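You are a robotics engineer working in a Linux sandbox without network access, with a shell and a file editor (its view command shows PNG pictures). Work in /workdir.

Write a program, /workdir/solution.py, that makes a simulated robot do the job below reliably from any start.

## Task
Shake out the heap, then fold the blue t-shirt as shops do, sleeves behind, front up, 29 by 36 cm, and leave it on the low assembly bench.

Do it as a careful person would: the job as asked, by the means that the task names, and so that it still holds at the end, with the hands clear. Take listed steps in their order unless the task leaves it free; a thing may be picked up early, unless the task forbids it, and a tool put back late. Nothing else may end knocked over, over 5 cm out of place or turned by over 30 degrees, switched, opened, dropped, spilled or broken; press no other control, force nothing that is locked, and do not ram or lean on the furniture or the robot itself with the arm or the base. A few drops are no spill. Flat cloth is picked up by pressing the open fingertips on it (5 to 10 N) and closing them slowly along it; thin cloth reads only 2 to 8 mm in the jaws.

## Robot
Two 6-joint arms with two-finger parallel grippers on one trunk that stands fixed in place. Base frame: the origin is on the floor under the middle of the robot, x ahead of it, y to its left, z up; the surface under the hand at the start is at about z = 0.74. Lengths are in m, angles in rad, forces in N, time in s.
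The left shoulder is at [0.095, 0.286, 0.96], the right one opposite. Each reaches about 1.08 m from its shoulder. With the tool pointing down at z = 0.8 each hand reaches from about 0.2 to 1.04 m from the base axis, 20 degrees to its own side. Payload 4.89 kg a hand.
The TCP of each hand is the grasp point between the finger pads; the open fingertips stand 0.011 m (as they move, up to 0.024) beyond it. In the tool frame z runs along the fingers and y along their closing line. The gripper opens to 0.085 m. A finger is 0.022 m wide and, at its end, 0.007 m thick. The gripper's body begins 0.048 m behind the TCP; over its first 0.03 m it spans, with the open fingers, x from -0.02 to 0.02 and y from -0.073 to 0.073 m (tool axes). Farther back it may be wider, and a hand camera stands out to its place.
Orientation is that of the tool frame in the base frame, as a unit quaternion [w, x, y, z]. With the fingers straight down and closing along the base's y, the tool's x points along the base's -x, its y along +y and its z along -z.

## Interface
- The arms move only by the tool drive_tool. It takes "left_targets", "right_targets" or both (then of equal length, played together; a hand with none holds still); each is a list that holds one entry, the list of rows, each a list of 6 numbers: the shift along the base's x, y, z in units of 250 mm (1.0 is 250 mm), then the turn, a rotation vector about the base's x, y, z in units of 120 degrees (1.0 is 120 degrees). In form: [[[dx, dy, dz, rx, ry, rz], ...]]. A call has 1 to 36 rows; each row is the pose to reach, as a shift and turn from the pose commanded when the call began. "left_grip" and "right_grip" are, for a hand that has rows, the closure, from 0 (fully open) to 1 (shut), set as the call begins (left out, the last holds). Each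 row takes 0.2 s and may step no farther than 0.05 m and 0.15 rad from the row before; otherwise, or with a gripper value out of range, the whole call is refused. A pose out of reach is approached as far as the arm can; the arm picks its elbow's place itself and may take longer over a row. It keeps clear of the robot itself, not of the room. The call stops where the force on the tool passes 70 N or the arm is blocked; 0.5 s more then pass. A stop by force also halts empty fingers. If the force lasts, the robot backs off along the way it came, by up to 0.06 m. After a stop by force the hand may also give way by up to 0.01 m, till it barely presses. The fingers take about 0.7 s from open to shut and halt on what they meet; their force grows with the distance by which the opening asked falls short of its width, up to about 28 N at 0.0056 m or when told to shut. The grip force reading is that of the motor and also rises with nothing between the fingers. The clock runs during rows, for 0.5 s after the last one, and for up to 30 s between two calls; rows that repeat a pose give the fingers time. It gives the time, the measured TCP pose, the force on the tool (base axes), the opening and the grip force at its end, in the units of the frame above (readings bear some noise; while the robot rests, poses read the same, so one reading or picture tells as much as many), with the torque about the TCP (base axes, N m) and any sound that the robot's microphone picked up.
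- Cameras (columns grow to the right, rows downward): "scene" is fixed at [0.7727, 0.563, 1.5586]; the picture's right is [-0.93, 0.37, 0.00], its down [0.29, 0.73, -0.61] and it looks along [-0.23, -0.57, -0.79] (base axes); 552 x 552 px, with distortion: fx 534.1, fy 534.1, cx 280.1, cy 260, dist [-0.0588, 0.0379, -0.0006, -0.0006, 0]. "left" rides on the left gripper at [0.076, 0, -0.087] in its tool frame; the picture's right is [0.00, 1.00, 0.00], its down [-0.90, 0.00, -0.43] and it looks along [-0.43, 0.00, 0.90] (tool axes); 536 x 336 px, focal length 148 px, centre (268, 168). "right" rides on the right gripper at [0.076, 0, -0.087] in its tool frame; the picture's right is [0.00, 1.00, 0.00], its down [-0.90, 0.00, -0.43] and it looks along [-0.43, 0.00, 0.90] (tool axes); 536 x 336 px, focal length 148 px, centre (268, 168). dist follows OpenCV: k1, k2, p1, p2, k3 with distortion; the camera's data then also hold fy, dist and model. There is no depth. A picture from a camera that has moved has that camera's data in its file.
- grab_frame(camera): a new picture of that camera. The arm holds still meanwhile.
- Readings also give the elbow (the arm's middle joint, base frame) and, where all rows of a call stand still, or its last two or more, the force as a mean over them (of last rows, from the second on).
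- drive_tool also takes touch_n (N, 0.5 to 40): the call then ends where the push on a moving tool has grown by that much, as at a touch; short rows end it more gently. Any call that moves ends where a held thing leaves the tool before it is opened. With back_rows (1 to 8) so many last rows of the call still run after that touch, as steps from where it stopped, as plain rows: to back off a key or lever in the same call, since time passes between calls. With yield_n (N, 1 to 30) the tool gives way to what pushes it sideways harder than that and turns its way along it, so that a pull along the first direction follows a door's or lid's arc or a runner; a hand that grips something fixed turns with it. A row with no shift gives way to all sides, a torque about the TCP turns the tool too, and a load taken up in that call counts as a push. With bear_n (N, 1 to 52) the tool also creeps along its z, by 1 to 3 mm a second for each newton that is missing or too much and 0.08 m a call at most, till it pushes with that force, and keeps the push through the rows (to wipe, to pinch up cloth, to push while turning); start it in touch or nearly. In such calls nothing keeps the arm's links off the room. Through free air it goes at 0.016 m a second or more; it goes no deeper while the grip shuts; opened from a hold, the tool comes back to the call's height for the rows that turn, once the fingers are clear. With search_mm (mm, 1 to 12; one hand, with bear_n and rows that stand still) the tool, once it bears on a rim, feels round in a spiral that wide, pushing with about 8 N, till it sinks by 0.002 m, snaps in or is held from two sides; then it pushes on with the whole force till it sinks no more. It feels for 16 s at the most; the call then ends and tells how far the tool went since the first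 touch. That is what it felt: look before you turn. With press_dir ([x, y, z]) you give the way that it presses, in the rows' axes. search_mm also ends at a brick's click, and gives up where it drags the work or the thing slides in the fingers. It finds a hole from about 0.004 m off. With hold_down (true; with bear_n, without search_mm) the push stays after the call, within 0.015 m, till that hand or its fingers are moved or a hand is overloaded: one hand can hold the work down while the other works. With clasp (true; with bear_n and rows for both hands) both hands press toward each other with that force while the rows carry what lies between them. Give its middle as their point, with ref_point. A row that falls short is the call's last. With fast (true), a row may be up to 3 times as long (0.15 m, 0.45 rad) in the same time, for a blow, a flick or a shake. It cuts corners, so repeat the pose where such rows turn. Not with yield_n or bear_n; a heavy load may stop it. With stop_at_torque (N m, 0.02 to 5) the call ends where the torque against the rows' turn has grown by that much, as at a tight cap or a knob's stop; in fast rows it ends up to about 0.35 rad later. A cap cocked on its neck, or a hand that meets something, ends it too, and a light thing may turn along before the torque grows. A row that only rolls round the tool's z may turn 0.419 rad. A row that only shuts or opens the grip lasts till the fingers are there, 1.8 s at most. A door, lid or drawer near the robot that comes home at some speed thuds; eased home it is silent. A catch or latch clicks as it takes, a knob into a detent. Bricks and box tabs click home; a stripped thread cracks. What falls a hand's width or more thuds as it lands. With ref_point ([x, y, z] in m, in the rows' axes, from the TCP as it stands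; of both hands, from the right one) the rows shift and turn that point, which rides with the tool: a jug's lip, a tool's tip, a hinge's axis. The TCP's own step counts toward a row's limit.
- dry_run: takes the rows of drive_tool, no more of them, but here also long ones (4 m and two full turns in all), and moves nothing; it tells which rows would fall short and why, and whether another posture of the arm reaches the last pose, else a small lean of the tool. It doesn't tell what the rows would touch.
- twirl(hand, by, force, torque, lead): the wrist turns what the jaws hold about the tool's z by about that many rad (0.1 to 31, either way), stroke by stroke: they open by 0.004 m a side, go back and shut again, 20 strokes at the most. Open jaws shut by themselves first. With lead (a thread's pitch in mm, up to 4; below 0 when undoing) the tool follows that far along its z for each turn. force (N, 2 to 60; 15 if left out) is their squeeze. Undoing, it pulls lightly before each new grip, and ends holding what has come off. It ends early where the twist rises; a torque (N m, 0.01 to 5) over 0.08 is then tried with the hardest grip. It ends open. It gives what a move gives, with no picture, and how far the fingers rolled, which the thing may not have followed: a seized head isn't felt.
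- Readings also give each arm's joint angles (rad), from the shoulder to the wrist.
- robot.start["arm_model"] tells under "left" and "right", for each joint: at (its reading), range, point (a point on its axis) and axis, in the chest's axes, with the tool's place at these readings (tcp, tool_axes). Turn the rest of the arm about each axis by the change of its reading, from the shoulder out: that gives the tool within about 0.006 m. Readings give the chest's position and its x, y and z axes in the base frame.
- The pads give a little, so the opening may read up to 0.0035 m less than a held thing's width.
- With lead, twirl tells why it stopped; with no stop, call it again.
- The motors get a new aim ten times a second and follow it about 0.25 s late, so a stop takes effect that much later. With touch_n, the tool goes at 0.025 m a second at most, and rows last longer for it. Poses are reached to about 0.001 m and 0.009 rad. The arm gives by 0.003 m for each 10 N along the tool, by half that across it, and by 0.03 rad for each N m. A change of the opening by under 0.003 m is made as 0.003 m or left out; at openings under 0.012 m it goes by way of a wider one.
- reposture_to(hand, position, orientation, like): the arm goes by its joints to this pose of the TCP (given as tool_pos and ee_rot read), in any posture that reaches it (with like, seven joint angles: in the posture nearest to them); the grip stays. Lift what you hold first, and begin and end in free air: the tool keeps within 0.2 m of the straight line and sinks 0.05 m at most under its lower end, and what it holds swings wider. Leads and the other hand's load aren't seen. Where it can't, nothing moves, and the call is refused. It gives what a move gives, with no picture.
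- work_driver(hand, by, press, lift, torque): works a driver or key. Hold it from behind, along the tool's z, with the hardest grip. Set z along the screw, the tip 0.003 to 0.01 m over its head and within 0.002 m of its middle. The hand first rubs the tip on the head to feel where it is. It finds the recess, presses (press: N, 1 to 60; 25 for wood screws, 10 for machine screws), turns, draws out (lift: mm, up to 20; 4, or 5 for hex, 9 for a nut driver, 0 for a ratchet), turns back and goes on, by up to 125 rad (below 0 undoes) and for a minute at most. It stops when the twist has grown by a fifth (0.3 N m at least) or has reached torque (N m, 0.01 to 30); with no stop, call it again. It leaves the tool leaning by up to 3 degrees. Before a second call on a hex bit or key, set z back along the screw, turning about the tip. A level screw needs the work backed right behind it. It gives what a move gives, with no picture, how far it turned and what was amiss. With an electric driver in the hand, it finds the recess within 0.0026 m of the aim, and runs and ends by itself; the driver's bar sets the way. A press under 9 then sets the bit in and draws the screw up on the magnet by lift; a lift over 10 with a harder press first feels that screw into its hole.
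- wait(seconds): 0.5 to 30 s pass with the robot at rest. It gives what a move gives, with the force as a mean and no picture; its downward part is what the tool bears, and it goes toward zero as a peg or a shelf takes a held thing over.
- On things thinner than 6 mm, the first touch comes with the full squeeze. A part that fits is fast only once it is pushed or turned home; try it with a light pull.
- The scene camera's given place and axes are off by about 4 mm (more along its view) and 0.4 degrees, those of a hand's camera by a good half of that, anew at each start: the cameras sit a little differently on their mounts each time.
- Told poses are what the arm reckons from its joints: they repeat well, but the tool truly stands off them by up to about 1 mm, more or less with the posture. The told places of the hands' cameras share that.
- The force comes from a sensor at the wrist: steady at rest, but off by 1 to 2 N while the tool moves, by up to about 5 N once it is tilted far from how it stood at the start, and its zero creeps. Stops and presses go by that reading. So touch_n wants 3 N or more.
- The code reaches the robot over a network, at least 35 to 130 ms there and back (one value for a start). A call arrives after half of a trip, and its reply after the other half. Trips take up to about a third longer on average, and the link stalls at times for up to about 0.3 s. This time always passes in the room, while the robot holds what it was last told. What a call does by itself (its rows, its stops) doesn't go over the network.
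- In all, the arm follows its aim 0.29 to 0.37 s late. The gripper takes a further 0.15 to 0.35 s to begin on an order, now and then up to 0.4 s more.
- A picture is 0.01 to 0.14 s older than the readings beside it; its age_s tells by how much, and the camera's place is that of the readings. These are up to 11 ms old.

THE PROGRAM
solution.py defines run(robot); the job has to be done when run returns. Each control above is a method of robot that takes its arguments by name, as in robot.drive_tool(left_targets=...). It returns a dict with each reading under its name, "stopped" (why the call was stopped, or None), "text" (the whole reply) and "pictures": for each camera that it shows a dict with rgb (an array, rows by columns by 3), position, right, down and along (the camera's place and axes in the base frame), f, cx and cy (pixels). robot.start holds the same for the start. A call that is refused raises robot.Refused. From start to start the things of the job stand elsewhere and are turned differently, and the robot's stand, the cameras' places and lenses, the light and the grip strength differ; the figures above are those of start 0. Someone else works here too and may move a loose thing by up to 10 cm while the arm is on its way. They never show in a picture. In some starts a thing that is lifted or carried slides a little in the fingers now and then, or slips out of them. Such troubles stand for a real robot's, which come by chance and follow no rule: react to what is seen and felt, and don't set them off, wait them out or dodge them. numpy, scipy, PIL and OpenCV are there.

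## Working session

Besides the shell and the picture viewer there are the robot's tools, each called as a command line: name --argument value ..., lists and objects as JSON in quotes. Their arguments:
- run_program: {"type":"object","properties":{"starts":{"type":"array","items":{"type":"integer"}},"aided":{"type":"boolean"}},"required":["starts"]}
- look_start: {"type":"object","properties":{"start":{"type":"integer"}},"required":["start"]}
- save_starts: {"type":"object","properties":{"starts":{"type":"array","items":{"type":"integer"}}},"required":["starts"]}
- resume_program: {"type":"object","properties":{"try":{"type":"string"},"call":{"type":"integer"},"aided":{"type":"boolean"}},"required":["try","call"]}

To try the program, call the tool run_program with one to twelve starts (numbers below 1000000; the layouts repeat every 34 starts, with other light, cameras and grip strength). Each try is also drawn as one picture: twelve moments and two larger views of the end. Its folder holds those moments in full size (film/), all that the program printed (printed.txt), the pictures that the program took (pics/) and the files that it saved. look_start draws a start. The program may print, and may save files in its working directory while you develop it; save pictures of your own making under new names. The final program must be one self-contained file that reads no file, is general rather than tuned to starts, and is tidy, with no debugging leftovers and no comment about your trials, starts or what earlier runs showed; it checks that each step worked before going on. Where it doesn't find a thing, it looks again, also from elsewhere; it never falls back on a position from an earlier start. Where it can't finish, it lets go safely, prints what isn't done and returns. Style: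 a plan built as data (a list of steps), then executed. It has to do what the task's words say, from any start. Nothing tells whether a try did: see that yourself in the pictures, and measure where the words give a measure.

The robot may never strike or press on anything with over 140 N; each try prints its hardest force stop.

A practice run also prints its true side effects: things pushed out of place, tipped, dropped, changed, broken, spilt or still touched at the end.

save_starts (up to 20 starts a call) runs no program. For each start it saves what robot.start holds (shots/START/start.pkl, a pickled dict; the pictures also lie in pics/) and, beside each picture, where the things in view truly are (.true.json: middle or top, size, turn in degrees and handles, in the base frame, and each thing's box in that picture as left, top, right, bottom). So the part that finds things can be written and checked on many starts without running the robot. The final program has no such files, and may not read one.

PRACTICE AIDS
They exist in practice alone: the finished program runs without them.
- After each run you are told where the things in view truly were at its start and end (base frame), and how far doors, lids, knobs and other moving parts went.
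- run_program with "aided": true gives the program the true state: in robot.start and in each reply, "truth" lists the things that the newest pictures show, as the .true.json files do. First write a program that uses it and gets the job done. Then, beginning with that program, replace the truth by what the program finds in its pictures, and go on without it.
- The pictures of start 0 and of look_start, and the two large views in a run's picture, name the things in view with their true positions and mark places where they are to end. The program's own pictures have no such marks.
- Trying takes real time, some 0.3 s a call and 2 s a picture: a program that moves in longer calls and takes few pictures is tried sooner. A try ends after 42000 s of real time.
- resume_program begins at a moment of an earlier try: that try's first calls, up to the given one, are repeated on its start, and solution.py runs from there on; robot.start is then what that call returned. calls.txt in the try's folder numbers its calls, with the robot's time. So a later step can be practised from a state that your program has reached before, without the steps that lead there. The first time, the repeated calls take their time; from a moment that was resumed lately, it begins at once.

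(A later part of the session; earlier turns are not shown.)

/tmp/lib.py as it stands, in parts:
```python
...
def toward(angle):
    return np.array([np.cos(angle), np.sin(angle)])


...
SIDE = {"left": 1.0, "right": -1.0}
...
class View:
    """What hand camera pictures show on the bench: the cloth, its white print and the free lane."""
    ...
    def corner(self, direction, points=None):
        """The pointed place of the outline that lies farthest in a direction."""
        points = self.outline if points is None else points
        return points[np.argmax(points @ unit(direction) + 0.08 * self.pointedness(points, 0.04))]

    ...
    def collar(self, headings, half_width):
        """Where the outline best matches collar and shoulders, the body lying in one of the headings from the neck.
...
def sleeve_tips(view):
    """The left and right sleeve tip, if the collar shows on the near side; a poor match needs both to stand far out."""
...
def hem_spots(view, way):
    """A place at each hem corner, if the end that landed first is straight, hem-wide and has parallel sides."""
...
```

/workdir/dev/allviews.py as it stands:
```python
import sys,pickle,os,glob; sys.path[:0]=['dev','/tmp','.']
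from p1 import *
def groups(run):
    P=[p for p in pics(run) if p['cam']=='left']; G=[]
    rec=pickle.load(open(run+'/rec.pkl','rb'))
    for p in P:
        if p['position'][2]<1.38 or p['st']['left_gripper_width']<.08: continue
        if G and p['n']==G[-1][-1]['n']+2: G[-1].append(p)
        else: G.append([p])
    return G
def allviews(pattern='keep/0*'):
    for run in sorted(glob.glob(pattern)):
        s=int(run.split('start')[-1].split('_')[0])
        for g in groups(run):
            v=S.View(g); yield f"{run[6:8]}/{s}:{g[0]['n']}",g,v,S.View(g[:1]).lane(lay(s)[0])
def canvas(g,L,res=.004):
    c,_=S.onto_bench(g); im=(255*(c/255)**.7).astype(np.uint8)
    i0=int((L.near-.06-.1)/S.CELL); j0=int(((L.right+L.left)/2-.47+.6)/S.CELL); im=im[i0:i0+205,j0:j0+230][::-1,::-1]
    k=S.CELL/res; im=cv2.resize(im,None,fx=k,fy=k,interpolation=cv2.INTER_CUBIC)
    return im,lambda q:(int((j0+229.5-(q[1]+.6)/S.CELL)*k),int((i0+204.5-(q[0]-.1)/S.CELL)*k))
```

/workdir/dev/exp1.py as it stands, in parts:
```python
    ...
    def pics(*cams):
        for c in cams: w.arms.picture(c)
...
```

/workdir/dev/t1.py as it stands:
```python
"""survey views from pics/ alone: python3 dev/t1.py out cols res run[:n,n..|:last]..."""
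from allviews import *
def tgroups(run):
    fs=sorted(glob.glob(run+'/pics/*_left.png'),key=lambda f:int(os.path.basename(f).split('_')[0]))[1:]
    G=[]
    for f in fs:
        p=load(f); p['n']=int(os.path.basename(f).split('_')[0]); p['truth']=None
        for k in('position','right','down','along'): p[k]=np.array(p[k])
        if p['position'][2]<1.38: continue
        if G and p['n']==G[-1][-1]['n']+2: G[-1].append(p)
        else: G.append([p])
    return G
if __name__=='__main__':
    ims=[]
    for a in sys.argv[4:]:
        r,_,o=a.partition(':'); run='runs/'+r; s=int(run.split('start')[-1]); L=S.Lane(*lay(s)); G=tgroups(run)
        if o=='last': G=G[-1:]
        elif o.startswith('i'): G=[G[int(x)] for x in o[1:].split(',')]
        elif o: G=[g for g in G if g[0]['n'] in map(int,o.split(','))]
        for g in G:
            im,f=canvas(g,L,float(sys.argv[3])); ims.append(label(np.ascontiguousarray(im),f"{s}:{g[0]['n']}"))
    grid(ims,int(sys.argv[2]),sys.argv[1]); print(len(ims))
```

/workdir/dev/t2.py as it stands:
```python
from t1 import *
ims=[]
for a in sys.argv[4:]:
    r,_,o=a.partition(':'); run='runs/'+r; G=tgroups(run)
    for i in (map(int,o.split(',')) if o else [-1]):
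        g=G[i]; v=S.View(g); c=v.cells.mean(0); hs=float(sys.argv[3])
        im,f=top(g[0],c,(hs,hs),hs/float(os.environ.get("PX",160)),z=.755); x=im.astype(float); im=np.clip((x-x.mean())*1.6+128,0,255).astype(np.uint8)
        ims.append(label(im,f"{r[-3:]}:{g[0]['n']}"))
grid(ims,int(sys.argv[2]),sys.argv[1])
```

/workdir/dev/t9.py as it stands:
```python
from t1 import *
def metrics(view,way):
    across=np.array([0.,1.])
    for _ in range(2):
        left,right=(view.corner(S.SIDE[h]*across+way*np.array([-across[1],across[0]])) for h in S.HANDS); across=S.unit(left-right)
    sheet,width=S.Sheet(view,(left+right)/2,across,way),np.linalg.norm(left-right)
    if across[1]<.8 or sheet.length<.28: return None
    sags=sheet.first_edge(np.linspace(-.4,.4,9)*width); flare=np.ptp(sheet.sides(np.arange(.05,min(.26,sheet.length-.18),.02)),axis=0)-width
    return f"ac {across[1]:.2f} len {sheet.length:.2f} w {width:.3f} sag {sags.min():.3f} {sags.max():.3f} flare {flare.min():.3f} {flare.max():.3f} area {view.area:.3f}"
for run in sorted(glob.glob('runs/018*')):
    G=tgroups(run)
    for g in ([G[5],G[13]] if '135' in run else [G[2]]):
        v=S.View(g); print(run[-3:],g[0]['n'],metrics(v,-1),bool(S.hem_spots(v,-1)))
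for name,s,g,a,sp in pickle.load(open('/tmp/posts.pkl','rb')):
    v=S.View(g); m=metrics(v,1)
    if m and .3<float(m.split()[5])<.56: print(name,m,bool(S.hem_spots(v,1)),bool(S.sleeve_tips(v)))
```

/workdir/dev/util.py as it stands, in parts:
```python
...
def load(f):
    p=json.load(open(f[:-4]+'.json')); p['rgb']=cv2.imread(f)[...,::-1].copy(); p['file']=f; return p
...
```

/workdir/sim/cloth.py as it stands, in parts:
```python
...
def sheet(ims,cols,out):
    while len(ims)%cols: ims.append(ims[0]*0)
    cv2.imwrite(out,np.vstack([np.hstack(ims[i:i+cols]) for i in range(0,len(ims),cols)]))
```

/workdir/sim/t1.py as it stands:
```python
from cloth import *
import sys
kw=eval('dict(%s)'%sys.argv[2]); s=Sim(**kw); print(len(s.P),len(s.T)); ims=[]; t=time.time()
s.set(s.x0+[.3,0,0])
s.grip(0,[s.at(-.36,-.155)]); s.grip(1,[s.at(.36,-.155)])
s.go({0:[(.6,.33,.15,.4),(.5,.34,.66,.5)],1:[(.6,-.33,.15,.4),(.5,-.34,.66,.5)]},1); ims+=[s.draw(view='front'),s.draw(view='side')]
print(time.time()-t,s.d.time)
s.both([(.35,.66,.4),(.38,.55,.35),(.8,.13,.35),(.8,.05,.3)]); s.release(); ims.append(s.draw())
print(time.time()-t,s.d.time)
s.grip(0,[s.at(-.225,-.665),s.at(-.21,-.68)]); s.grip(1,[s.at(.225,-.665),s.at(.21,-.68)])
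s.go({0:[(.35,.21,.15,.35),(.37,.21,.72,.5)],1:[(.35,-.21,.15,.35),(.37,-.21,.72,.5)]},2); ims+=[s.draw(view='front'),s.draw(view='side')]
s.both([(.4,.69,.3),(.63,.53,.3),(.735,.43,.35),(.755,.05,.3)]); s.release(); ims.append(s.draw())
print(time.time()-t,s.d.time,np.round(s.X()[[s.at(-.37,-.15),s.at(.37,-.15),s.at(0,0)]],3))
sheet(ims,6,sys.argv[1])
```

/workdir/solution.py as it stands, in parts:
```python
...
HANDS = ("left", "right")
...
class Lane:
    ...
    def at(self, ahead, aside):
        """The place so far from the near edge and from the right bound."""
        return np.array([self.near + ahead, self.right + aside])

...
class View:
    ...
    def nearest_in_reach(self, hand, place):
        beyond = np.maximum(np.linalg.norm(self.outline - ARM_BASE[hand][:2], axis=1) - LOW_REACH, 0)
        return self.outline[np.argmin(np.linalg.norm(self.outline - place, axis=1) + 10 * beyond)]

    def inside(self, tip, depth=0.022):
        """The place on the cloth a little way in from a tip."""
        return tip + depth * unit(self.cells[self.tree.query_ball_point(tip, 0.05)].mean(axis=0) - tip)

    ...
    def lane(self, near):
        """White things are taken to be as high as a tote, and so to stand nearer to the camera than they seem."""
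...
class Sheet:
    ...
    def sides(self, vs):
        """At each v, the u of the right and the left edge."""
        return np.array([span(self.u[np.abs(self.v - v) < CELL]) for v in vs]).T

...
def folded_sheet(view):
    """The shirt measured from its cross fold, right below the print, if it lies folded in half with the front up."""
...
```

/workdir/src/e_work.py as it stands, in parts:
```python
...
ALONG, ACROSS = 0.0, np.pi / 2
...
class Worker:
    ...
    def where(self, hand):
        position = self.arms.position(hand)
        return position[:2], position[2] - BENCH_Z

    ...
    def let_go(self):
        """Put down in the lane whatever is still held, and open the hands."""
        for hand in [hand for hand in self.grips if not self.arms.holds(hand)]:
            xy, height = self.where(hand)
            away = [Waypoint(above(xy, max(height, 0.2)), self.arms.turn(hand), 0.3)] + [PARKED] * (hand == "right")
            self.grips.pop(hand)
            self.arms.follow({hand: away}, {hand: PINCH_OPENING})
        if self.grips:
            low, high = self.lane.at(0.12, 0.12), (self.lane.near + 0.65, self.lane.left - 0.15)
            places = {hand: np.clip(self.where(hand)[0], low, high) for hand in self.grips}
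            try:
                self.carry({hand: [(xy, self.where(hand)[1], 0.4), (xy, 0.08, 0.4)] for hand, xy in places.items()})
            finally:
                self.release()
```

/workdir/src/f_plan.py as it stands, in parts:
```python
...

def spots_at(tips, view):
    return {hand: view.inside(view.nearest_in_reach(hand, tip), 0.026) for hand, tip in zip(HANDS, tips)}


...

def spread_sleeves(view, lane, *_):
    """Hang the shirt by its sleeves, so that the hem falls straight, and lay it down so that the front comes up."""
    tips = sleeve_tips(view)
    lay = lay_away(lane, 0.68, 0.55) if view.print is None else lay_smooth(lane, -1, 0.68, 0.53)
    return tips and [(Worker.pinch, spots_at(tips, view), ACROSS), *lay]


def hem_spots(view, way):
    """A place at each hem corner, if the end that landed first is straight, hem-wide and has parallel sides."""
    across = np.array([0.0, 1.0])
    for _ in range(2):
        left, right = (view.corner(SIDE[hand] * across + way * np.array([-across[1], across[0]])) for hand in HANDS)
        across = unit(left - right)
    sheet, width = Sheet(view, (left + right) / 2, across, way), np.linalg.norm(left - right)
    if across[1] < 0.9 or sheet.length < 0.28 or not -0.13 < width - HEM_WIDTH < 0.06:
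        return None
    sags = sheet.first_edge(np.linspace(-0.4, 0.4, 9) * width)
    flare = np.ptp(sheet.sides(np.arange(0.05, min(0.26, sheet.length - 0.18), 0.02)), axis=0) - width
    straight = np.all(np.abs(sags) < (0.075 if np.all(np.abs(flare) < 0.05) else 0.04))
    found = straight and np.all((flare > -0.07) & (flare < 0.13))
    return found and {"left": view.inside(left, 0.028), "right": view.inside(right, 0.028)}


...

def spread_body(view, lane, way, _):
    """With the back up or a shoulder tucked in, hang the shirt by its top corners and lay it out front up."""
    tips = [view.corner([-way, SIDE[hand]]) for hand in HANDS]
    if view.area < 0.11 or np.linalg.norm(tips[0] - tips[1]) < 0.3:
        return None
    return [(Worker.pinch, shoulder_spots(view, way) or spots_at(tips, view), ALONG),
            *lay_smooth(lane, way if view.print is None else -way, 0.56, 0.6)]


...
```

View /workdir/v/b.png

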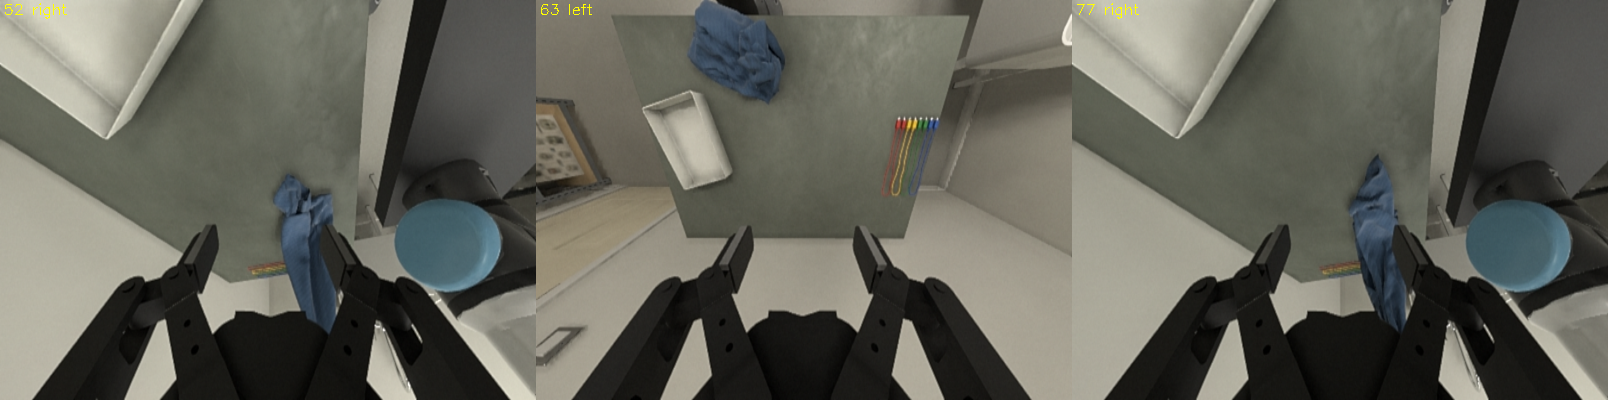

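View /workdir/v/c.png

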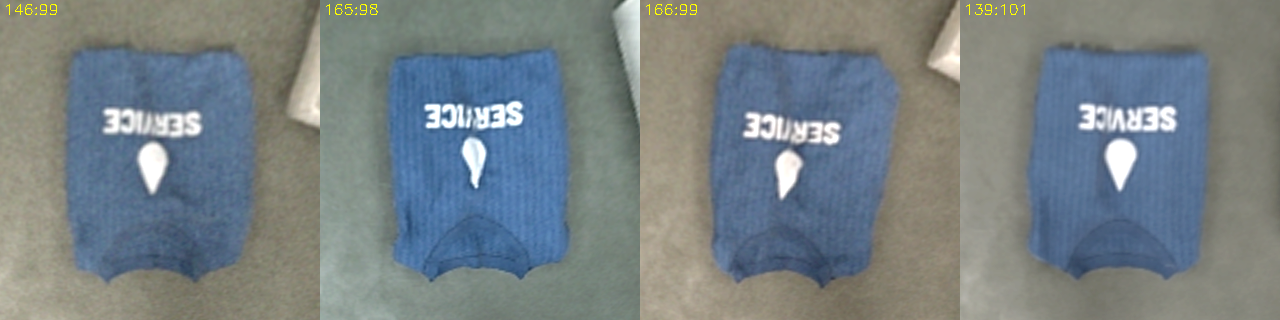

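```bash
cd /workdir; cat > dev/t10.py <<'E'
from t1 import *
exec(open('dev/t9.py').read().split('for run in')[0])
def sl(view):
    misfit,neck,angle=view.collar(np.arange(-1.4,1.4,.06),.13); down,across=S.toward(angle),S.toward(angle+np.pi/2)
    up=view.outline[(view.outline-neck)@down<.25]; tips=[view.corner(S.SIDE[h]*across-.5*down,up) for h in S.HANDS]
    return misfit,[round(abs((t-neck)@across),3) for t in tips],neck,tips
rows=[]
for run in sorted(glob.glob('keep/019*')):
    P=pics(run); G=groups(run)
    for a,b in zip(G,G[1:]):
        if any(p['cam']=='right' and a[-1]['n']<p['n']<b[0]['n'] for p in P): rows.append((f"19/{run[-3:]}:{b[0]['n']}",b))
rows+=[(n,g) for n,s,g,a,sp in pickle.load(open('/tmp/posts.pkl','rb'))]
res=[]
for name,g in rows:
    v=S.View(g); m,ext,neck,tips=sl(v); t=g[0]['truth']
    err=np.linalg.norm(neck-t['neck'][:2]).round(3) if t else None
    terr=[np.linalg.norm(np.array(t['own_corners'])[2:,:2]-q,axis=1).min().round(2) for q in tips] if t else None
    res.append((round(m,4),name,ext,bool(S.sleeve_tips(v)),err,terr,metrics(v,1) if S.hem_spots(v,1) else ''))
for r in sorted(res):
    if r[0]>.0034 and r[0]<.0075 or r[-1] or (r[0]<.0034 and not r[3]): print(*r)
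E
python3 dev/t10.py | sed 's/np.float64//g'
```

```text
0.0021 19/154:23 [(0.317), (0.352)] True 0.006 [(0.04), (0.01)] ac 1.00 len 0.28 w 0.444 sag -0.069 -0.005 flare 0.010 0.042 area 0.153
0.0031 16/60:98 [(0.154), (0.347)] False 0.007 [(0.16), (0.02)] 
0.0035 19/154:111 [(0.341), (0.17)] False 0.013 [(0.02), (0.1)] 
0.0039 16/48:193 [(0.295), (0.295)] True 0.017 [(0.02), (0.06)] 
0.0039 17/92:192 [(0.346), (0.239)] True None None 
0.004 19/159:46 [(0.378), (0.296)] True 0.013 [(0.02), (0.02)] 
0.0041 16/48:82 [(0.326), (0.357)] True 0.005 [(0.02), (0.02)] 
0.0041 18/121:30 [(0.316), (0.362)] True None None 
0.0042 18/132:30 [(0.304), (0.347)] True None None 
0.0043 19/141:69 [(0.356), (0.186)] False 0.01 [(0.03), (0.11)] 
0.0044 16/44:87 [(0.124), (0.133)] False 0.134 [(0.11), (0.02)] 
0.0045 11/17:48 [(0.129), (0.338)] False 0.008 [(0.08), (0.02)] 
0.0045 19/159:23 [(0.308), (0.122)] False 0.336 [(0.3), (0.19)] 
0.0046 12/29:44 [(0.424), (0.114)] False 0.074 [(0.17), (0.01)] 
0.0047 16/54:140 [(0.348), (0.356)] True 0.003 [(0.02), (0.02)] 
0.0047 19/141:23 [(0.292), (0.26)] False 0.195 [(0.34), (0.12)] 
0.0048 16/51:98 [(0.12), (0.326)] False 0.019 [(0.16), (0.03)] 
0.0048 18/103:30 [(0.292), (0.347)] True None None 
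0.0049 17/92:108 [(0.389), (0.121)] False None None 
0.0049 18/135:158 [(0.277), (0.226)] False None None 
0.005 16/48:157 [(0.164), (0.225)] False 0.162 [(0.02), (0.38)] ac 0.97 len 0.42 w 0.342 sag -0.014 -0.002 flare 0.049 0.109 area 0.157
0.005 17/98:78 [(0.114), (0.319)] False None None 
0.0051 12/29:91 [(0.297), (0.34)] True 0.003 [(0.06), (0.02)] 
0.0052 17/73:56 [(0.123), (0.479)] False None None 
0.0052 19/159:69 [(0.249), (0.365)] False 0.145 [(0.02), (0.02)] 
0.0054 11/17:24 [(0.134), (0.343)] False 0.286 [(0.12), (0.04)] 
0.0054 17/98:120 [(0.126), (0.448)] False None None 
0.0054 18/135:135 [(0.245), (0.232)] False None None 
0.0054 18/135:229 [(0.116), (0.26)] False None None 
0.0055 17/79:23 [(0.138), (0.461)] False None None 
0.0055 17/98:162 [(0.373), (0.207)] False None None 
0.0055 19/139:123 [(0.332), (0.264)] False 0.124 [(0.03), (0.02)] 
0.0056 12/3:46 [(0.107), (0.21)] False 0.149 [(0.02), (0.29)] 
0.0056 17/70:23 [(0.291), (0.234)] False None None 
0.0056 17/99:23 [(0.132), (0.445)] False None None 
0.0056 19/136:23 [(0.218), (0.131)] False 0.297 [(0.29), (0.17)] 
0.0056 19/136:46 [(0.241), (0.358)] False 0.093 [(0.16), (0.09)] 
0.0057 11/2:74 [(0.356), (0.124)] False 0.449 [(0.47), (0.52)] ac 1.00 len 0.53 w 0.477 sag -0.012 -0.006 flare 0.006 0.010 area 0.277
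0.0057 16/34:23 [(0.324), (0.117)] False 0.098 [(0.13), (0.02)] 
0.0057 16/36:56 [(0.132), (0.308)] False 0.642 [(0.49), (0.33)] 
0.0057 17/92:150 [(0.347), (0.117)] False None None 
0.0057 18/135:183 [(0.258), (0.224)] False None None 
0.0057 18/135:56 [(0.305), (0.122)] False None None 
0.0058 17/73:23 [(0.126), (0.362)] False None None 
0.0058 19/141:92 [(0.117), (0.334)] False 0.325 [(0.33), (0.48)] ac 1.00 len 0.46 w 0.453 sag -0.018 -0.006 flare 0.010 0.022 area 0.229
0.0059 16/44:23 [(0.309), (0.124)] False 0.474 [(0.32), (0.14)] 
0.0059 16/54:98 [(0.126), (0.238)] False 0.611 [(0.57), (0.37)] 
0.0059 16/63:157 [(0.502), (0.123)] False 0.4 [(0.18), (0.19)] 
0.0059 18/135:205 [(0.235), (0.27)] False None None 
0.0059 19/139:100 [(0.471), (0.197)] False 0.417 [(0.27), (0.25)] 
0.0059 19/154:63 [(0.159), (0.159)] False 0.225 [(0.15), (0.12)] 
0.006 16/36:23 [(0.23), (0.229)] False 0.483 [(0.39), (0.08)] 
0.006 17/76:23 [(0.314), (0.119)] False None None 
0.006 19/154:90 [(0.327), (0.17)] False 0.519 [(0.02), (0.49)] 
0.0061 12/3:23 [(0.36), (0.125)] False 0.27 [(0.27), (0.02)] 
0.0061 16/60:180 [(0.25), (0.407)] False 0.29 [(0.3), (0.04)] 
0.0061 18/135:82 [(0.358), (0.116)] False None None ac 1.00 len 0.53 w 0.473 sag -0.016 -0.008 flare 0.002 0.014 area 0.266
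0.0061 19/154:44 [(0.388), (0.203)] False 0.164 [(0.07), (0.02)] 
0.0062 12/12:23 [(0.122), (0.359)] False 0.352 [(0.48), (0.51)] ac 1.00 len 0.53 w 0.482 sag -0.013 -0.005 flare -0.002 0.002 area 0.251
0.0062 18/135:28 [(0.283), (0.256)] False None None 
0.0062 19/166:98 [(0.305), (0.119)] False 0.282 [(0.18), (0.02)] 
0.0063 11/2:24 [(0.211), (0.328)] False 0.27 [(0.14), (0.12)] 
0.0064 17/92:23 [(0.323), (0.12)] False None None 
0.0064 18/135:251 [(0.257), (0.229)] False None None 
0.0064 19/159:92 [(0.347), (0.116)] False 0.367 [(0.52), (0.51)] ac 1.00 len 0.53 w 0.460 sag -0.019 -0.007 flare 0.018 0.026 area 0.261
0.0064 19/161:44 [(0.38), (0.306)] False 0.211 [(0.25), (0.03)] 
0.0074 16/44:115 [(0.192), (0.108)] False 0.203 [(0.11), (0.02)] 
```

```bash
cd /workdir; python3 - <<'E'
def sub(p,old,new):
    s=open(p).read(); assert s.count(old)==1,(p,old); open(p,'w').write(s.replace(old,new))
p='src/f_plan.py'
sub(p,'''    straight = np.all(np.abs(sags) < (0.075 if np.all(np.abs(flare) < 0.05) else 0.04))
    found = straight and np.all((flare > -0.07) & (flare < 0.13))
''','''    clear_sides = sheet.length > 0.42 and np.all(np.abs(flare) < 0.05)
    found = np.all(np.abs(sags) < (0.07 if clear_sides else 0.04)) and np.all((flare > -0.07) & (flare < 0.13))
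''')
sub(p,'''def spots_at(tips, view):
    return {hand: view.inside(view.nearest_in_reach(hand, tip), 0.026) for hand, tip in zip(HANDS, tips)}
''','''def spots_at(tips, view, attempt):
    """A place to pinch at each hand's tip, farther in with each attempt."""
    depth = 0.026 + 0.01 * attempt
    return {hand: view.inside(view.nearest_in_reach(hand, tip), depth) for hand, tip in zip(HANDS, tips)}
''')
sub(p,'def spread_sleeves(view, lane, *_):','def spread_sleeves(view, lane, _, attempt):')
sub(p,'spots_at(tips, view), ACROSS)','spots_at(tips, view, attempt), ACROSS)')
sub(p,'def spread_body(view, lane, way, _):','def spread_body(view, lane, way, attempt):')
sub(p,'or spots_at(tips, view), ALONG)','or spots_at(tips, view, attempt), ALONG)')
sub('src/e_work.py','''            low, high = self.lane.at(0.12, 0.12), (self.lane.near + 0.65, self.lane.left - 0.15)
            places = {hand: np.clip(self.where(hand)[0], low, high) for hand in self.grips}
''','''            inset = 0.3 if len(self.grips) == 1 else 0.12
            low, high = self.lane.at(inset, 0.06 + inset / 2), (self.lane.near + 0.65, self.lane.left - 0.15)
            places = {hand: np.clip(self.where(hand)[0], low, high) for hand in self.grips}
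''')
E
sh build.sh; cat src/*.py > solution.py; python3 -c "import solution"; awk 'length>120{print FILENAME": "FNR": "length}' solution.py; python3 dev/t10.py | sed 's/np.float64//g' | grep " ac "; python3 dev/t9.py | grep "^1.. " ; timeout 300 python3 dev/mock1.py 30 1 2>&1 | tail; rm -rf src_020; cp -r src src_020; cmp <(cat src/*.py) solution.py
```

```text
0.005 16/48:157 [(0.164), (0.225)] False 0.162 [(0.02), (0.38)] ac 0.97 len 0.42 w 0.342 sag -0.014 -0.002 flare 0.049 0.109 area 0.157
0.0057 11/2:74 [(0.356), (0.124)] False 0.449 [(0.47), (0.52)] ac 1.00 len 0.53 w 0.477 sag -0.012 -0.006 flare 0.006 0.010 area 0.277
0.0058 19/141:92 [(0.117), (0.334)] False 0.325 [(0.33), (0.48)] ac 1.00 len 0.46 w 0.453 sag -0.018 -0.006 flare 0.010 0.022 area 0.229
0.0061 18/135:82 [(0.358), (0.116)] False None None ac 1.00 len 0.53 w 0.473 sag -0.016 -0.008 flare 0.002 0.014 area 0.266
0.0062 12/12:23 [(0.122), (0.359)] False 0.352 [(0.48), (0.51)] ac 1.00 len 0.53 w 0.482 sag -0.013 -0.005 flare -0.002 0.002 area 0.251
0.0064 19/159:92 [(0.347), (0.116)] False 0.367 [(0.52), (0.51)] ac 1.00 len 0.53 w 0.460 sag -0.019 -0.007 flare 0.018 0.026 area 0.261
103 46 ac 0.99 len 0.52 w 0.451 sag -0.015 0.001 flare 0.018 0.022 area 0.251 True
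106 46 ac 1.00 len 0.52 w 0.456 sag -0.013 -0.005 flare 0.010 0.022 area 0.266 True
111 49 ac 1.00 len 0.52 w 0.442 sag -0.005 -0.001 flare 0.027 0.035 area 0.250 True
112 45 ac 1.00 len 0.52 w 0.456 sag -0.015 -0.002 flare 0.014 0.022 area 0.255 True
116 46 ac 1.00 len 0.52 w 0.457 sag -0.018 0.000 flare 0.010 0.014 area 0.249 True
121 45 ac 1.00 len 0.51 w 0.440 sag -0.017 -0.001 flare 0.026 0.030 area 0.249 True
124 45 ac 1.00 len 0.52 w 0.452 sag -0.025 -0.001 flare 0.018 0.022 area 0.268 True
126 46 ac 1.00 len 0.51 w 0.472 sag -0.016 -0.006 flare 0.002 0.006 area 0.263 True
130 45 ac 1.00 len 0.51 w 0.457 sag -0.030 -0.004 flare 0.014 0.018 area 0.258 True
131 47 ac 1.00 len 0.49 w 0.448 sag -0.011 -0.000 flare 0.022 0.026 area 0.236 True
132 47 ac 1.00 len 0.52 w 0.440 sag -0.018 -0.006 flare 0.030 0.038 area 0.249 True
135 112 ac 1.00 len 0.50 w 0.445 sag -0.049 -0.020 flare -0.006 0.022 area 0.248 True
135 288 ac 1.00 len 0.50 w 0.452 sag -0.021 -0.009 flare 0.018 0.026 area 0.243 True
30 [0.24 0.15 0.88] heap>shake_out 32 dia1>d_sleeves 18 dia2>d_sleeves 18 dia1P>d_sleeves 17 dia2P>d_sleeves 18 hem3>shake_out 33 hem3b>shake_out 33 T>shoulders 20 Tf>shoulders 20 colF>d_in_half 18 colB>read_body 20 nocol>read_body 19 nocolP>read_body 19 colnF>d_in_half 18 colnB>read_body 20 nocolnP>read_body 19 halfN>old_right 12 rightN>fold_left 12 halfF>old_right 12 rightF>fold_left 12
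1 [ 0.29 -0.03  0.73] heap>shake_out 32 dia1>d_sleeves 19 dia2>d_sleeves 17 dia1P>d_sleeves 19 dia2P>d_sleeves 17 hem3>shake_out 33 hem3b>shake_out 33 T>shoulders 19 Tf>shoulders 20 colF>d_in_half 18 colB>read_body 20 nocol>read_body 19 nocolP>read_body 19 colnF>d_in_half 18 colnB>read_body 19 nocolnP>read_body 19 halfN>old_right 12 rightN>fold_left 12 halfF>old_right 12 rightF>fold_left 12
cpu 13.046461820602417
```

run_program --starts '[170,176,182,183,186,187,188,190,191,195,200,203]'

```text
start 170: the program ran to its end; ended at 170 s after 77 calls; force stops 0; side effects: none; picture: runs/020_start170/film.png
truly, at the start (base frame, m): low assembly bench top [0.635, 0.28, 0.74], turned -90.0 degrees; blue work t-shirt middle [0.496, 0.188, 0.785], its own corners (two of the hem, then the upper outer ends) [[0.396, 0.233, 0.742], [0.431, 0.213, 0.742], [0.399, 0.085, 0.755], [0.41, 0.143, 0.742]], the middle of its top edge [0.563, 0.169, 0.807], 13% lying open; white laundry tote middle [0.613, -0.222, 0.777], turned 177.0 degrees; red lead middle [0.681, 0.75, 0.743]
truly, at the end (base frame, m): low assembly bench top [0.635, 0.28, 0.74], turned -90.0 degrees; blue work t-shirt middle [0.499, 0.136, 0.754], its own corners (two of the hem, then the upper outer ends) [[0.36, 0.116, 0.742], [0.366, 0.197, 0.741], [0.447, 0.167, 0.741], [0.466, 0.127, 0.747]], the middle of its top edge [0.333, 0.133, 0.75], 27% lying open; white laundry tote middle [0.613, -0.222, 0.777], turned 177.0 degrees
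truly, parts that move: light switch rocker turns from -7 (shut) to 7 (open) degrees: 7 at the start, 7 to 7 on the way, 7 at the end
1 s: shake out the heap
51 s: spread the sleeves
80 s: spread the shoulders
111 s: fold the hem half behind
136 s: fold the right side behind
151 s: fold the left side behind
Done: the shirt lies folded, front up, 28 by 35 cm.

start 176: the program ran to its end; ended at 171 s after 75 calls; force stops 0; side effects: none; picture: runs/020_start176/film.png
truly, at the start (base frame, m): low assembly bench top [0.635, 0.38, 0.74], turned -90.0 degrees; blue work t-shirt middle [0.496, 0.288, 0.785], its own corners (two of the hem, then the upper outer ends) [[0.396, 0.333, 0.742], [0.431, 0.313, 0.742], [0.399, 0.185, 0.755], [0.41, 0.243, 0.742]], the middle of its top edge [0.563, 0.269, 0.807], 13% lying open; white laundry tote middle [0.715, -0.12, 0.777], turned -175.0 degrees
truly, at the end (base frame, m): low assembly bench top [0.635, 0.38, 0.74], turned -90.0 degrees; blue work t-shirt middle [0.51, 0.248, 0.753], its own corners (two of the hem, then the upper outer ends) [[0.389, 0.216, 0.741], [0.411, 0.271, 0.747], [0.47, 0.253, 0.741], [0.49, 0.225, 0.741]], the middle of its top edge [0.325, 0.246, 0.747], 28% lying open
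2 s: shake out the heap
52 s: spread the sleeves
82 s: spread the shoulders
108 s: fold the hem half behind
134 s: fold the right side behind
152 s: fold the left side behind
Done: the shirt lies folded, front up, 29 by 37 cm.

start 182: the program ran to its end; ended at 166 s after 73 calls; force stops 0; side effects: none; picture: runs/020_start182/film.png
truly, at the start (base frame, m): low assembly bench top [0.635, 0.38, 0.74], turned -90.0 degrees; blue work t-shirt middle [0.492, 0.297, 0.785], its own corners (two of the hem, then the upper outer ends) [[0.363, 0.297, 0.746], [0.501, 0.321, 0.742], [0.39, 0.175, 0.741], [0.414, 0.361, 0.741]], the middle of its top edge [0.622, 0.269, 0.745], 13% lying open; white laundry tote middle [0.506, -0.076, 0.777], turned 170.0 degrees
truly, at the end (base frame, m): low assembly bench top [0.635, 0.38, 0.74], turned -90.0 degrees; blue work t-shirt middle [0.512, 0.294, 0.753], its own corners (two of the hem, then the upper outer ends) [[0.377, 0.221, 0.741], [0.389, 0.308, 0.742], [0.507, 0.345, 0.741], [0.492, 0.283, 0.745]], the middle of its top edge [0.336, 0.31, 0.743], 28% lying open; white laundry tote middle [0.506, -0.076, 0.777], turned 170.0 degrees
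2 s: shake out the heap
46 s: spread the sleeves
76 s: spread the shoulders
104 s: fold the hem half behind
129 s: fold the right side behind
149 s: fold the left side behind
Done: the shirt lies folded, front up, 29 by 36 cm.

start 183: the program ran to its end; ended at 169 s after 77 calls; force stops 0; side effects: none; picture: runs/020_start183/film.png
truly, at the start (base frame, m): low assembly bench top [0.635, 0.33, 0.74], turned -90.0 degrees; blue work t-shirt middle [0.492, 0.247, 0.785], its own corners (two of the hem, then the upper outer ends) [[0.363, 0.247, 0.746], [0.501, 0.271, 0.742], [0.39, 0.125, 0.741], [0.414, 0.311, 0.741]], the middle of its top edge [0.622, 0.219, 0.745], 13% lying open; white laundry tote middle [0.731, -0.172, 0.777], turned 172.0 degrees
truly, at the end (base frame, m): low assembly bench top [0.635, 0.33, 0.74], turned -90.0 degrees; blue work t-shirt middle [0.504, 0.194, 0.752], its own corners (two of the hem, then the upper outer ends) [[0.359, 0.158, 0.742], [0.374, 0.256, 0.744], [0.468, 0.231, 0.741], [0.451, 0.218, 0.741]], the middle of its top edge [0.332, 0.2, 0.742], 27% lying open
2 s: shake out the heap
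53 s: spread the sleeves
78 s: spread the shoulders
106 s: fold the hem half behind
132 s: fold the right side behind
150 s: fold the left side behind
Done: the shirt lies folded, front up, 30 by 36 cm.

start 186: the program ran to its end; ended at 167 s after 73 calls; force stops 0; side effects: none; picture: runs/020_start186/film.png
truly, at the start (base frame, m): low assembly bench top [0.635, 0.38, 0.74], turned -90.0 degrees; blue work t-shirt middle [0.492, 0.297, 0.785], its own corners (two of the hem, then the upper outer ends) [[0.363, 0.297, 0.746], [0.501, 0.321, 0.742], [0.39, 0.175, 0.741], [0.414, 0.361, 0.741]], the middle of its top edge [0.622, 0.269, 0.745], 13% lying open; white laundry tote middle [0.749, -0.109, 0.777], turned -159.0 degrees; red plug middle [0.524, 0.838, 0.747], turned -90.0 degrees; red plug middle [0.524, 0.862, 0.747], turned -90.0 degrees; yellow plug middle [0.524, 0.885, 0.747], turned -90.0 degrees
truly, at the end (base frame, m): low assembly bench top [0.635, 0.38, 0.74], turned -90.0 degrees; blue work t-shirt middle [0.514, 0.29, 0.752], its own corners (two of the hem, then the upper outer ends) [[0.381, 0.246, 0.741], [0.407, 0.321, 0.748], [0.476, 0.354, 0.741], [0.474, 0.314, 0.741]], the middle of its top edge [0.332, 0.286, 0.742], 28% lying open
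2 s: shake out the heap
57 s: spread the sleeves
82 s: spread the shoulders
108 s: fold the hem half behind
133 s: fold the right side behind
150 s: fold the left side behind
Done: the shirt lies folded, front up, 29 by 36 cm.

start 187: the program ran to its end; ended at 175 s after 73 calls; force stops 0; side effects: none; picture: runs/020_start187/film.png
truly, at the start (base frame, m): low assembly bench top [0.685, 0.28, 0.74], turned -90.0 degrees; blue work t-shirt middle [0.546, 0.188, 0.785], its own corners (two of the hem, then the upper outer ends) [[0.446, 0.233, 0.742], [0.481, 0.213, 0.742], [0.449, 0.085, 0.755], [0.46, 0.143, 0.742]], the middle of its top edge [0.613, 0.169, 0.807], 13% lying open; white laundry tote middle [0.768, -0.204, 0.777], turned -157.0 degrees
truly, at the end (base frame, m): low assembly bench top [0.685, 0.28, 0.74], turned -90.0 degrees; blue work t-shirt middle [0.56, 0.174, 0.754], its own corners (two of the hem, then the upper outer ends) [[0.446, 0.115, 0.747], [0.473, 0.18, 0.755], [0.49, 0.242, 0.741], [0.527, 0.172, 0.741]], the middle of its top edge [0.372, 0.187, 0.748], 29% lying open
2 s: shake out the heap
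50 s: spread the sleeves
79 s: spread the shoulders
108 s: fold the hem half behind
135 s: fold the right side behind
155 s: fold the left side behind
Done: the shirt lies folded, front up, 30 by 38 cm.

start 188: the program ran to its end; ended at 171 s after 73 calls; force stops 0; side effects: none; picture: runs/020_start188/film.png
truly, at the start (base frame, m): low assembly bench top [0.635, 0.33, 0.74], turned -90.0 degrees; blue work t-shirt middle [0.494, 0.222, 0.785], its own corners (two of the hem, then the upper outer ends) [[0.594, 0.177, 0.742], [0.559, 0.197, 0.742], [0.591, 0.325, 0.755], [0.58, 0.267, 0.742]], the middle of its top edge [0.427, 0.241, 0.807], 12% lying open; white laundry tote middle [0.593, -0.104, 0.777], turned -166.0 degrees; red plug middle [0.524, 0.788, 0.747], turned -90.0 degrees; red plug middle [0.524, 0.812, 0.747], turned -90.0 degrees
truly, at the end (base frame, m): low assembly bench top [0.635, 0.33, 0.74], turned -90.0 degrees; blue work t-shirt middle [0.505, 0.273, 0.753], its own corners (two of the hem, then the upper outer ends) [[0.38, 0.222, 0.742], [0.393, 0.333, 0.742], [0.481, 0.305, 0.741], [0.506, 0.188, 0.761]], the middle of its top edge [0.326, 0.287, 0.747], 29% lying open; white laundry tote middle [0.593, -0.104, 0.777], turned -166.0 degrees
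2 s: shake out the heap
54 s: spread the sleeves
83 s: spread the shoulders
113 s: fold the hem half behind
138 s: fold the right side behind
153 s: fold the left side behind
Done: the shirt lies folded, front up, 31 by 36 cm.

start 190: the program ran to its end; ended at 176 s after 81 calls; force stops 0; side effects: none; picture: runs/020_start190/film.png
truly, at the start (base frame, m): low assembly bench top [0.735, 0.38, 0.74], turned -90.0 degrees; blue work t-shirt middle [0.592, 0.297, 0.785], its own corners (two of the hem, then the upper outer ends) [[0.463, 0.297, 0.746], [0.601, 0.321, 0.742], [0.49, 0.175, 0.741], [0.514, 0.361, 0.741]], the middle of its top edge [0.722, 0.269, 0.745], 13% lying open; white laundry tote middle [0.697, -0.109, 0.777], turned 158.0 degrees
truly, at the end (base frame, m): low assembly bench top [0.735, 0.38, 0.74], turned -90.0 degrees; blue work t-shirt middle [0.6, 0.272, 0.754], its own corners (two of the hem, then the upper outer ends) [[0.516, 0.216, 0.747], [0.502, 0.313, 0.757], [0.572, 0.289, 0.748], [0.589, 0.251, 0.741]], the middle of its top edge [0.424, 0.276, 0.746], 27% lying open
2 s: shake out the heap
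50 s: spread the sleeves
75 s: draw the hem within reach
87 s: spread the shoulders
114 s: fold the hem half behind
140 s: fold the right side behind
159 s: fold the left side behind
Done: the shirt lies folded, front up, 29 by 36 cm.

start 191: the program ran to its end; ended at 166 s after 73 calls; force stops 0; side effects: none; picture: runs/020_start191/film.png
truly, at the start (base frame, m): low assembly bench top [0.685, 0.28, 0.74], turned -90.0 degrees; blue work t-shirt middle [0.546, 0.188, 0.785], its own corners (two of the hem, then the upper outer ends) [[0.446, 0.233, 0.742], [0.481, 0.213, 0.742], [0.449, 0.085, 0.755], [0.46, 0.143, 0.742]], the middle of its top edge [0.613, 0.169, 0.807], 13% lying open; white laundry tote middle [0.76, -0.174, 0.777], turned -157.0 degrees; red plug middle [0.574, 0.738, 0.747], turned -90.0 degrees; red plug middle [0.574, 0.762, 0.747], turned -90.0 degrees
truly, at the end (base frame, m): low assembly bench top [0.685, 0.28, 0.74], turned -90.0 degrees; blue work t-shirt middle [0.55, 0.208, 0.755], its own corners (two of the hem, then the upper outer ends) [[0.423, 0.166, 0.742], [0.451, 0.256, 0.742], [0.519, 0.267, 0.741], [0.523, 0.215, 0.741]], the middle of its top edge [0.372, 0.213, 0.748], 27% lying open
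2 s: shake out the heap
50 s: spread the sleeves
78 s: spread the shoulders
104 s: fold the hem half behind
130 s: fold the right side behind
146 s: fold the left side behind
Done: the shirt lies folded, front up, 28 by 37 cm.

start 195: the program ran to its end; ended at 175 s after 73 calls; force stops 0; side effects: none; picture: runs/020_start195/film.png
truly, at the start (base frame, m): low assembly bench top [0.635, 0.38, 0.74], turned -90.0 degrees; blue work t-shirt middle [0.494, 0.272, 0.785], its own corners (two of the hem, then the upper outer ends) [[0.594, 0.227, 0.742], [0.559, 0.247, 0.742], [0.591, 0.375, 0.755], [0.58, 0.317, 0.742]], the middle of its top edge [0.427, 0.291, 0.807], 12% lying open; white laundry tote middle [0.521, -0.061, 0.777], turned 174.0 degrees
truly, at the end (base frame, m): low assembly bench top [0.635, 0.38, 0.74], turned -90.0 degrees; blue work t-shirt middle [0.509, 0.322, 0.754], its own corners (two of the hem, then the upper outer ends) [[0.373, 0.273, 0.742], [0.405, 0.342, 0.747], [0.52, 0.396, 0.763], [0.471, 0.335, 0.741]], the middle of its top edge [0.324, 0.334, 0.748], 28% lying open
2 s: shake out the heap
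49 s: spread the sleeves
80 s: spread the shoulders
111 s: fold the hem half behind
139 s: fold the right side behind
158 s: fold the left side behind
Done: the shirt lies folded, front up, 29 by 37 cm.

start 200: the program ran to its end; ended at 182 s after 81 calls; force stops 0; side effects: none; picture: runs/020_start200/film.png
truly, at the start (base frame, m): low assembly bench top [0.635, 0.43, 0.74], turned -90.0 degrees; blue work t-shirt middle [0.494, 0.322, 0.785], its own corners (two of the hem, then the upper outer ends) [[0.594, 0.277, 0.742], [0.559, 0.297, 0.742], [0.591, 0.425, 0.755], [0.58, 0.367, 0.742]], the middle of its top edge [0.427, 0.341, 0.807], 12% lying open; white laundry tote middle [0.736, -0.008, 0.777], turned 153.0 degrees
truly, at the end (base frame, m): low assembly bench top [0.635, 0.43, 0.74], turned -90.0 degrees; blue work t-shirt middle [0.51, 0.346, 0.757], its own corners (two of the hem, then the upper outer ends) [[0.393, 0.324, 0.742], [0.509, 0.446, 0.741], [0.5, 0.393, 0.745], [0.5, 0.326, 0.742]], the middle of its top edge [0.323, 0.373, 0.742], 27% lying open
2 s: shake out the heap
50 s: spread the sleeves
78 s: draw the hem within reach
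90 s: spread the shoulders
119 s: fold the hem half behind
146 s: fold the right side behind
164 s: fold the left side behind
Done: the shirt lies folded, front up, 29 by 37 cm.

start 203: the program ran to its end; ended at 185 s after 73 calls; force stops 0; side effects: none; picture: runs/020_start203/film.png
truly, at the start (base frame, m): low assembly bench top [0.635, 0.38, 0.74], turned -90.0 degrees; blue work t-shirt middle [0.494, 0.272, 0.785], its own corners (two of the hem, then the upper outer ends) [[0.594, 0.227, 0.742], [0.559, 0.247, 0.742], [0.591, 0.375, 0.755], [0.58, 0.317, 0.742]], the middle of its top edge [0.427, 0.291, 0.807], 12% lying open; white laundry tote middle [0.608, -0.085, 0.777], turned 174.0 degrees
truly, at the end (base frame, m): low assembly bench top [0.635, 0.38, 0.74], turned -90.0 degrees; blue work t-shirt middle [0.507, 0.29, 0.754], its own corners (two of the hem, then the upper outer ends) [[0.368, 0.24, 0.742], [0.391, 0.313, 0.742], [0.478, 0.309, 0.741], [0.465, 0.261, 0.751]], the middle of its top edge [0.327, 0.302, 0.742], 27% lying open
2 s: shake out the heap
56 s: spread the sleeves
88 s: spread the shoulders
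118 s: fold the hem half behind
144 s: fold the right side behind
165 s: fold the left side behind
Done: the shirt lies folded, front up, 29 by 36 cm.
```

```bash
cd /workdir; PX=190 python3 dev/t2.py v/a.png 4 0.25 $(ls runs | grep 020_); cat > dev/t11.py <<'E'
from t1 import *
for run in sorted(glob.glob('runs/020*')):
    g=tgroups(run)[-1]; v=S.View(g); sh=S.folded_sheet(v); r,l=sh.sides(np.array([.04,.12,.2,.27]))
    k=1-.012/(g[0]['position'][2]-.745); (_,_),(a,b),_=cv2.minAreaRect((v.cells*1000).astype(np.float32)); w,h=sorted((a,b))
    print(run[-3:],f"rect {k*(w+4)/10:.1f} x {k*(h+4)/10:.1f}  widths {(100*(l-r)).round(1)} print off-centre {50*(r+l).mean():.1f} fill {v.area*1e6/(w+4)/(h+4):.2f}")
E
python3 dev/t11.py; cmp solution.py runs/020_start203/solution.py && echo same; cat runs/020_start*/printed.txt | grep -c "broken off"
```

```text
170 rect 27.8 x 35.0  widths [27.  27.  27.8 27.4] print off-centre 0.4 fill 0.93
176 rect 28.7 x 36.6  widths [27.8 29.  28.2 26.6] print off-centre -0.1 fill 0.91
182 rect 29.1 x 35.8  widths [28.2 29.4 28.6 27.4] print off-centre -2.1 fill 0.91
183 rect 29.6 x 35.4  widths [26.6 27.8 28.2 29. ] print off-centre 0.9 fill 0.89
186 rect 28.4 x 36.6  widths [27.  27.8 27.8 27.4] print off-centre 0.4 fill 0.91
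187 rect 30.3 x 37.3  widths [29.8 28.6 28.6 27. ] print off-centre -1.8 fill 0.87
188 rect 30.9 x 35.8  widths [28.6 29.8 30.6 29.8] print off-centre -0.8 fill 0.89
190 rect 28.7 x 35.8  widths [27.  28.2 28.2 26.6] print off-centre -2.0 fill 0.89
191 rect 27.9 x 36.5  widths [26.6 27.4 27.4 26.6] print off-centre -1.5 fill 0.91
195 rect 28.5 x 36.7  widths [27.4 28.2 28.6 27.4] print off-centre -2.1 fill 0.91
200 rect 29.1 x 36.2  widths [27.  29.  29.  27.8] print off-centre -0.8 fill 0.91
203 rect 27.5 x 36.6  widths [25.9 27.9 27.9 27.1] print off-centre -1.0 fill 0.91
same
0
```

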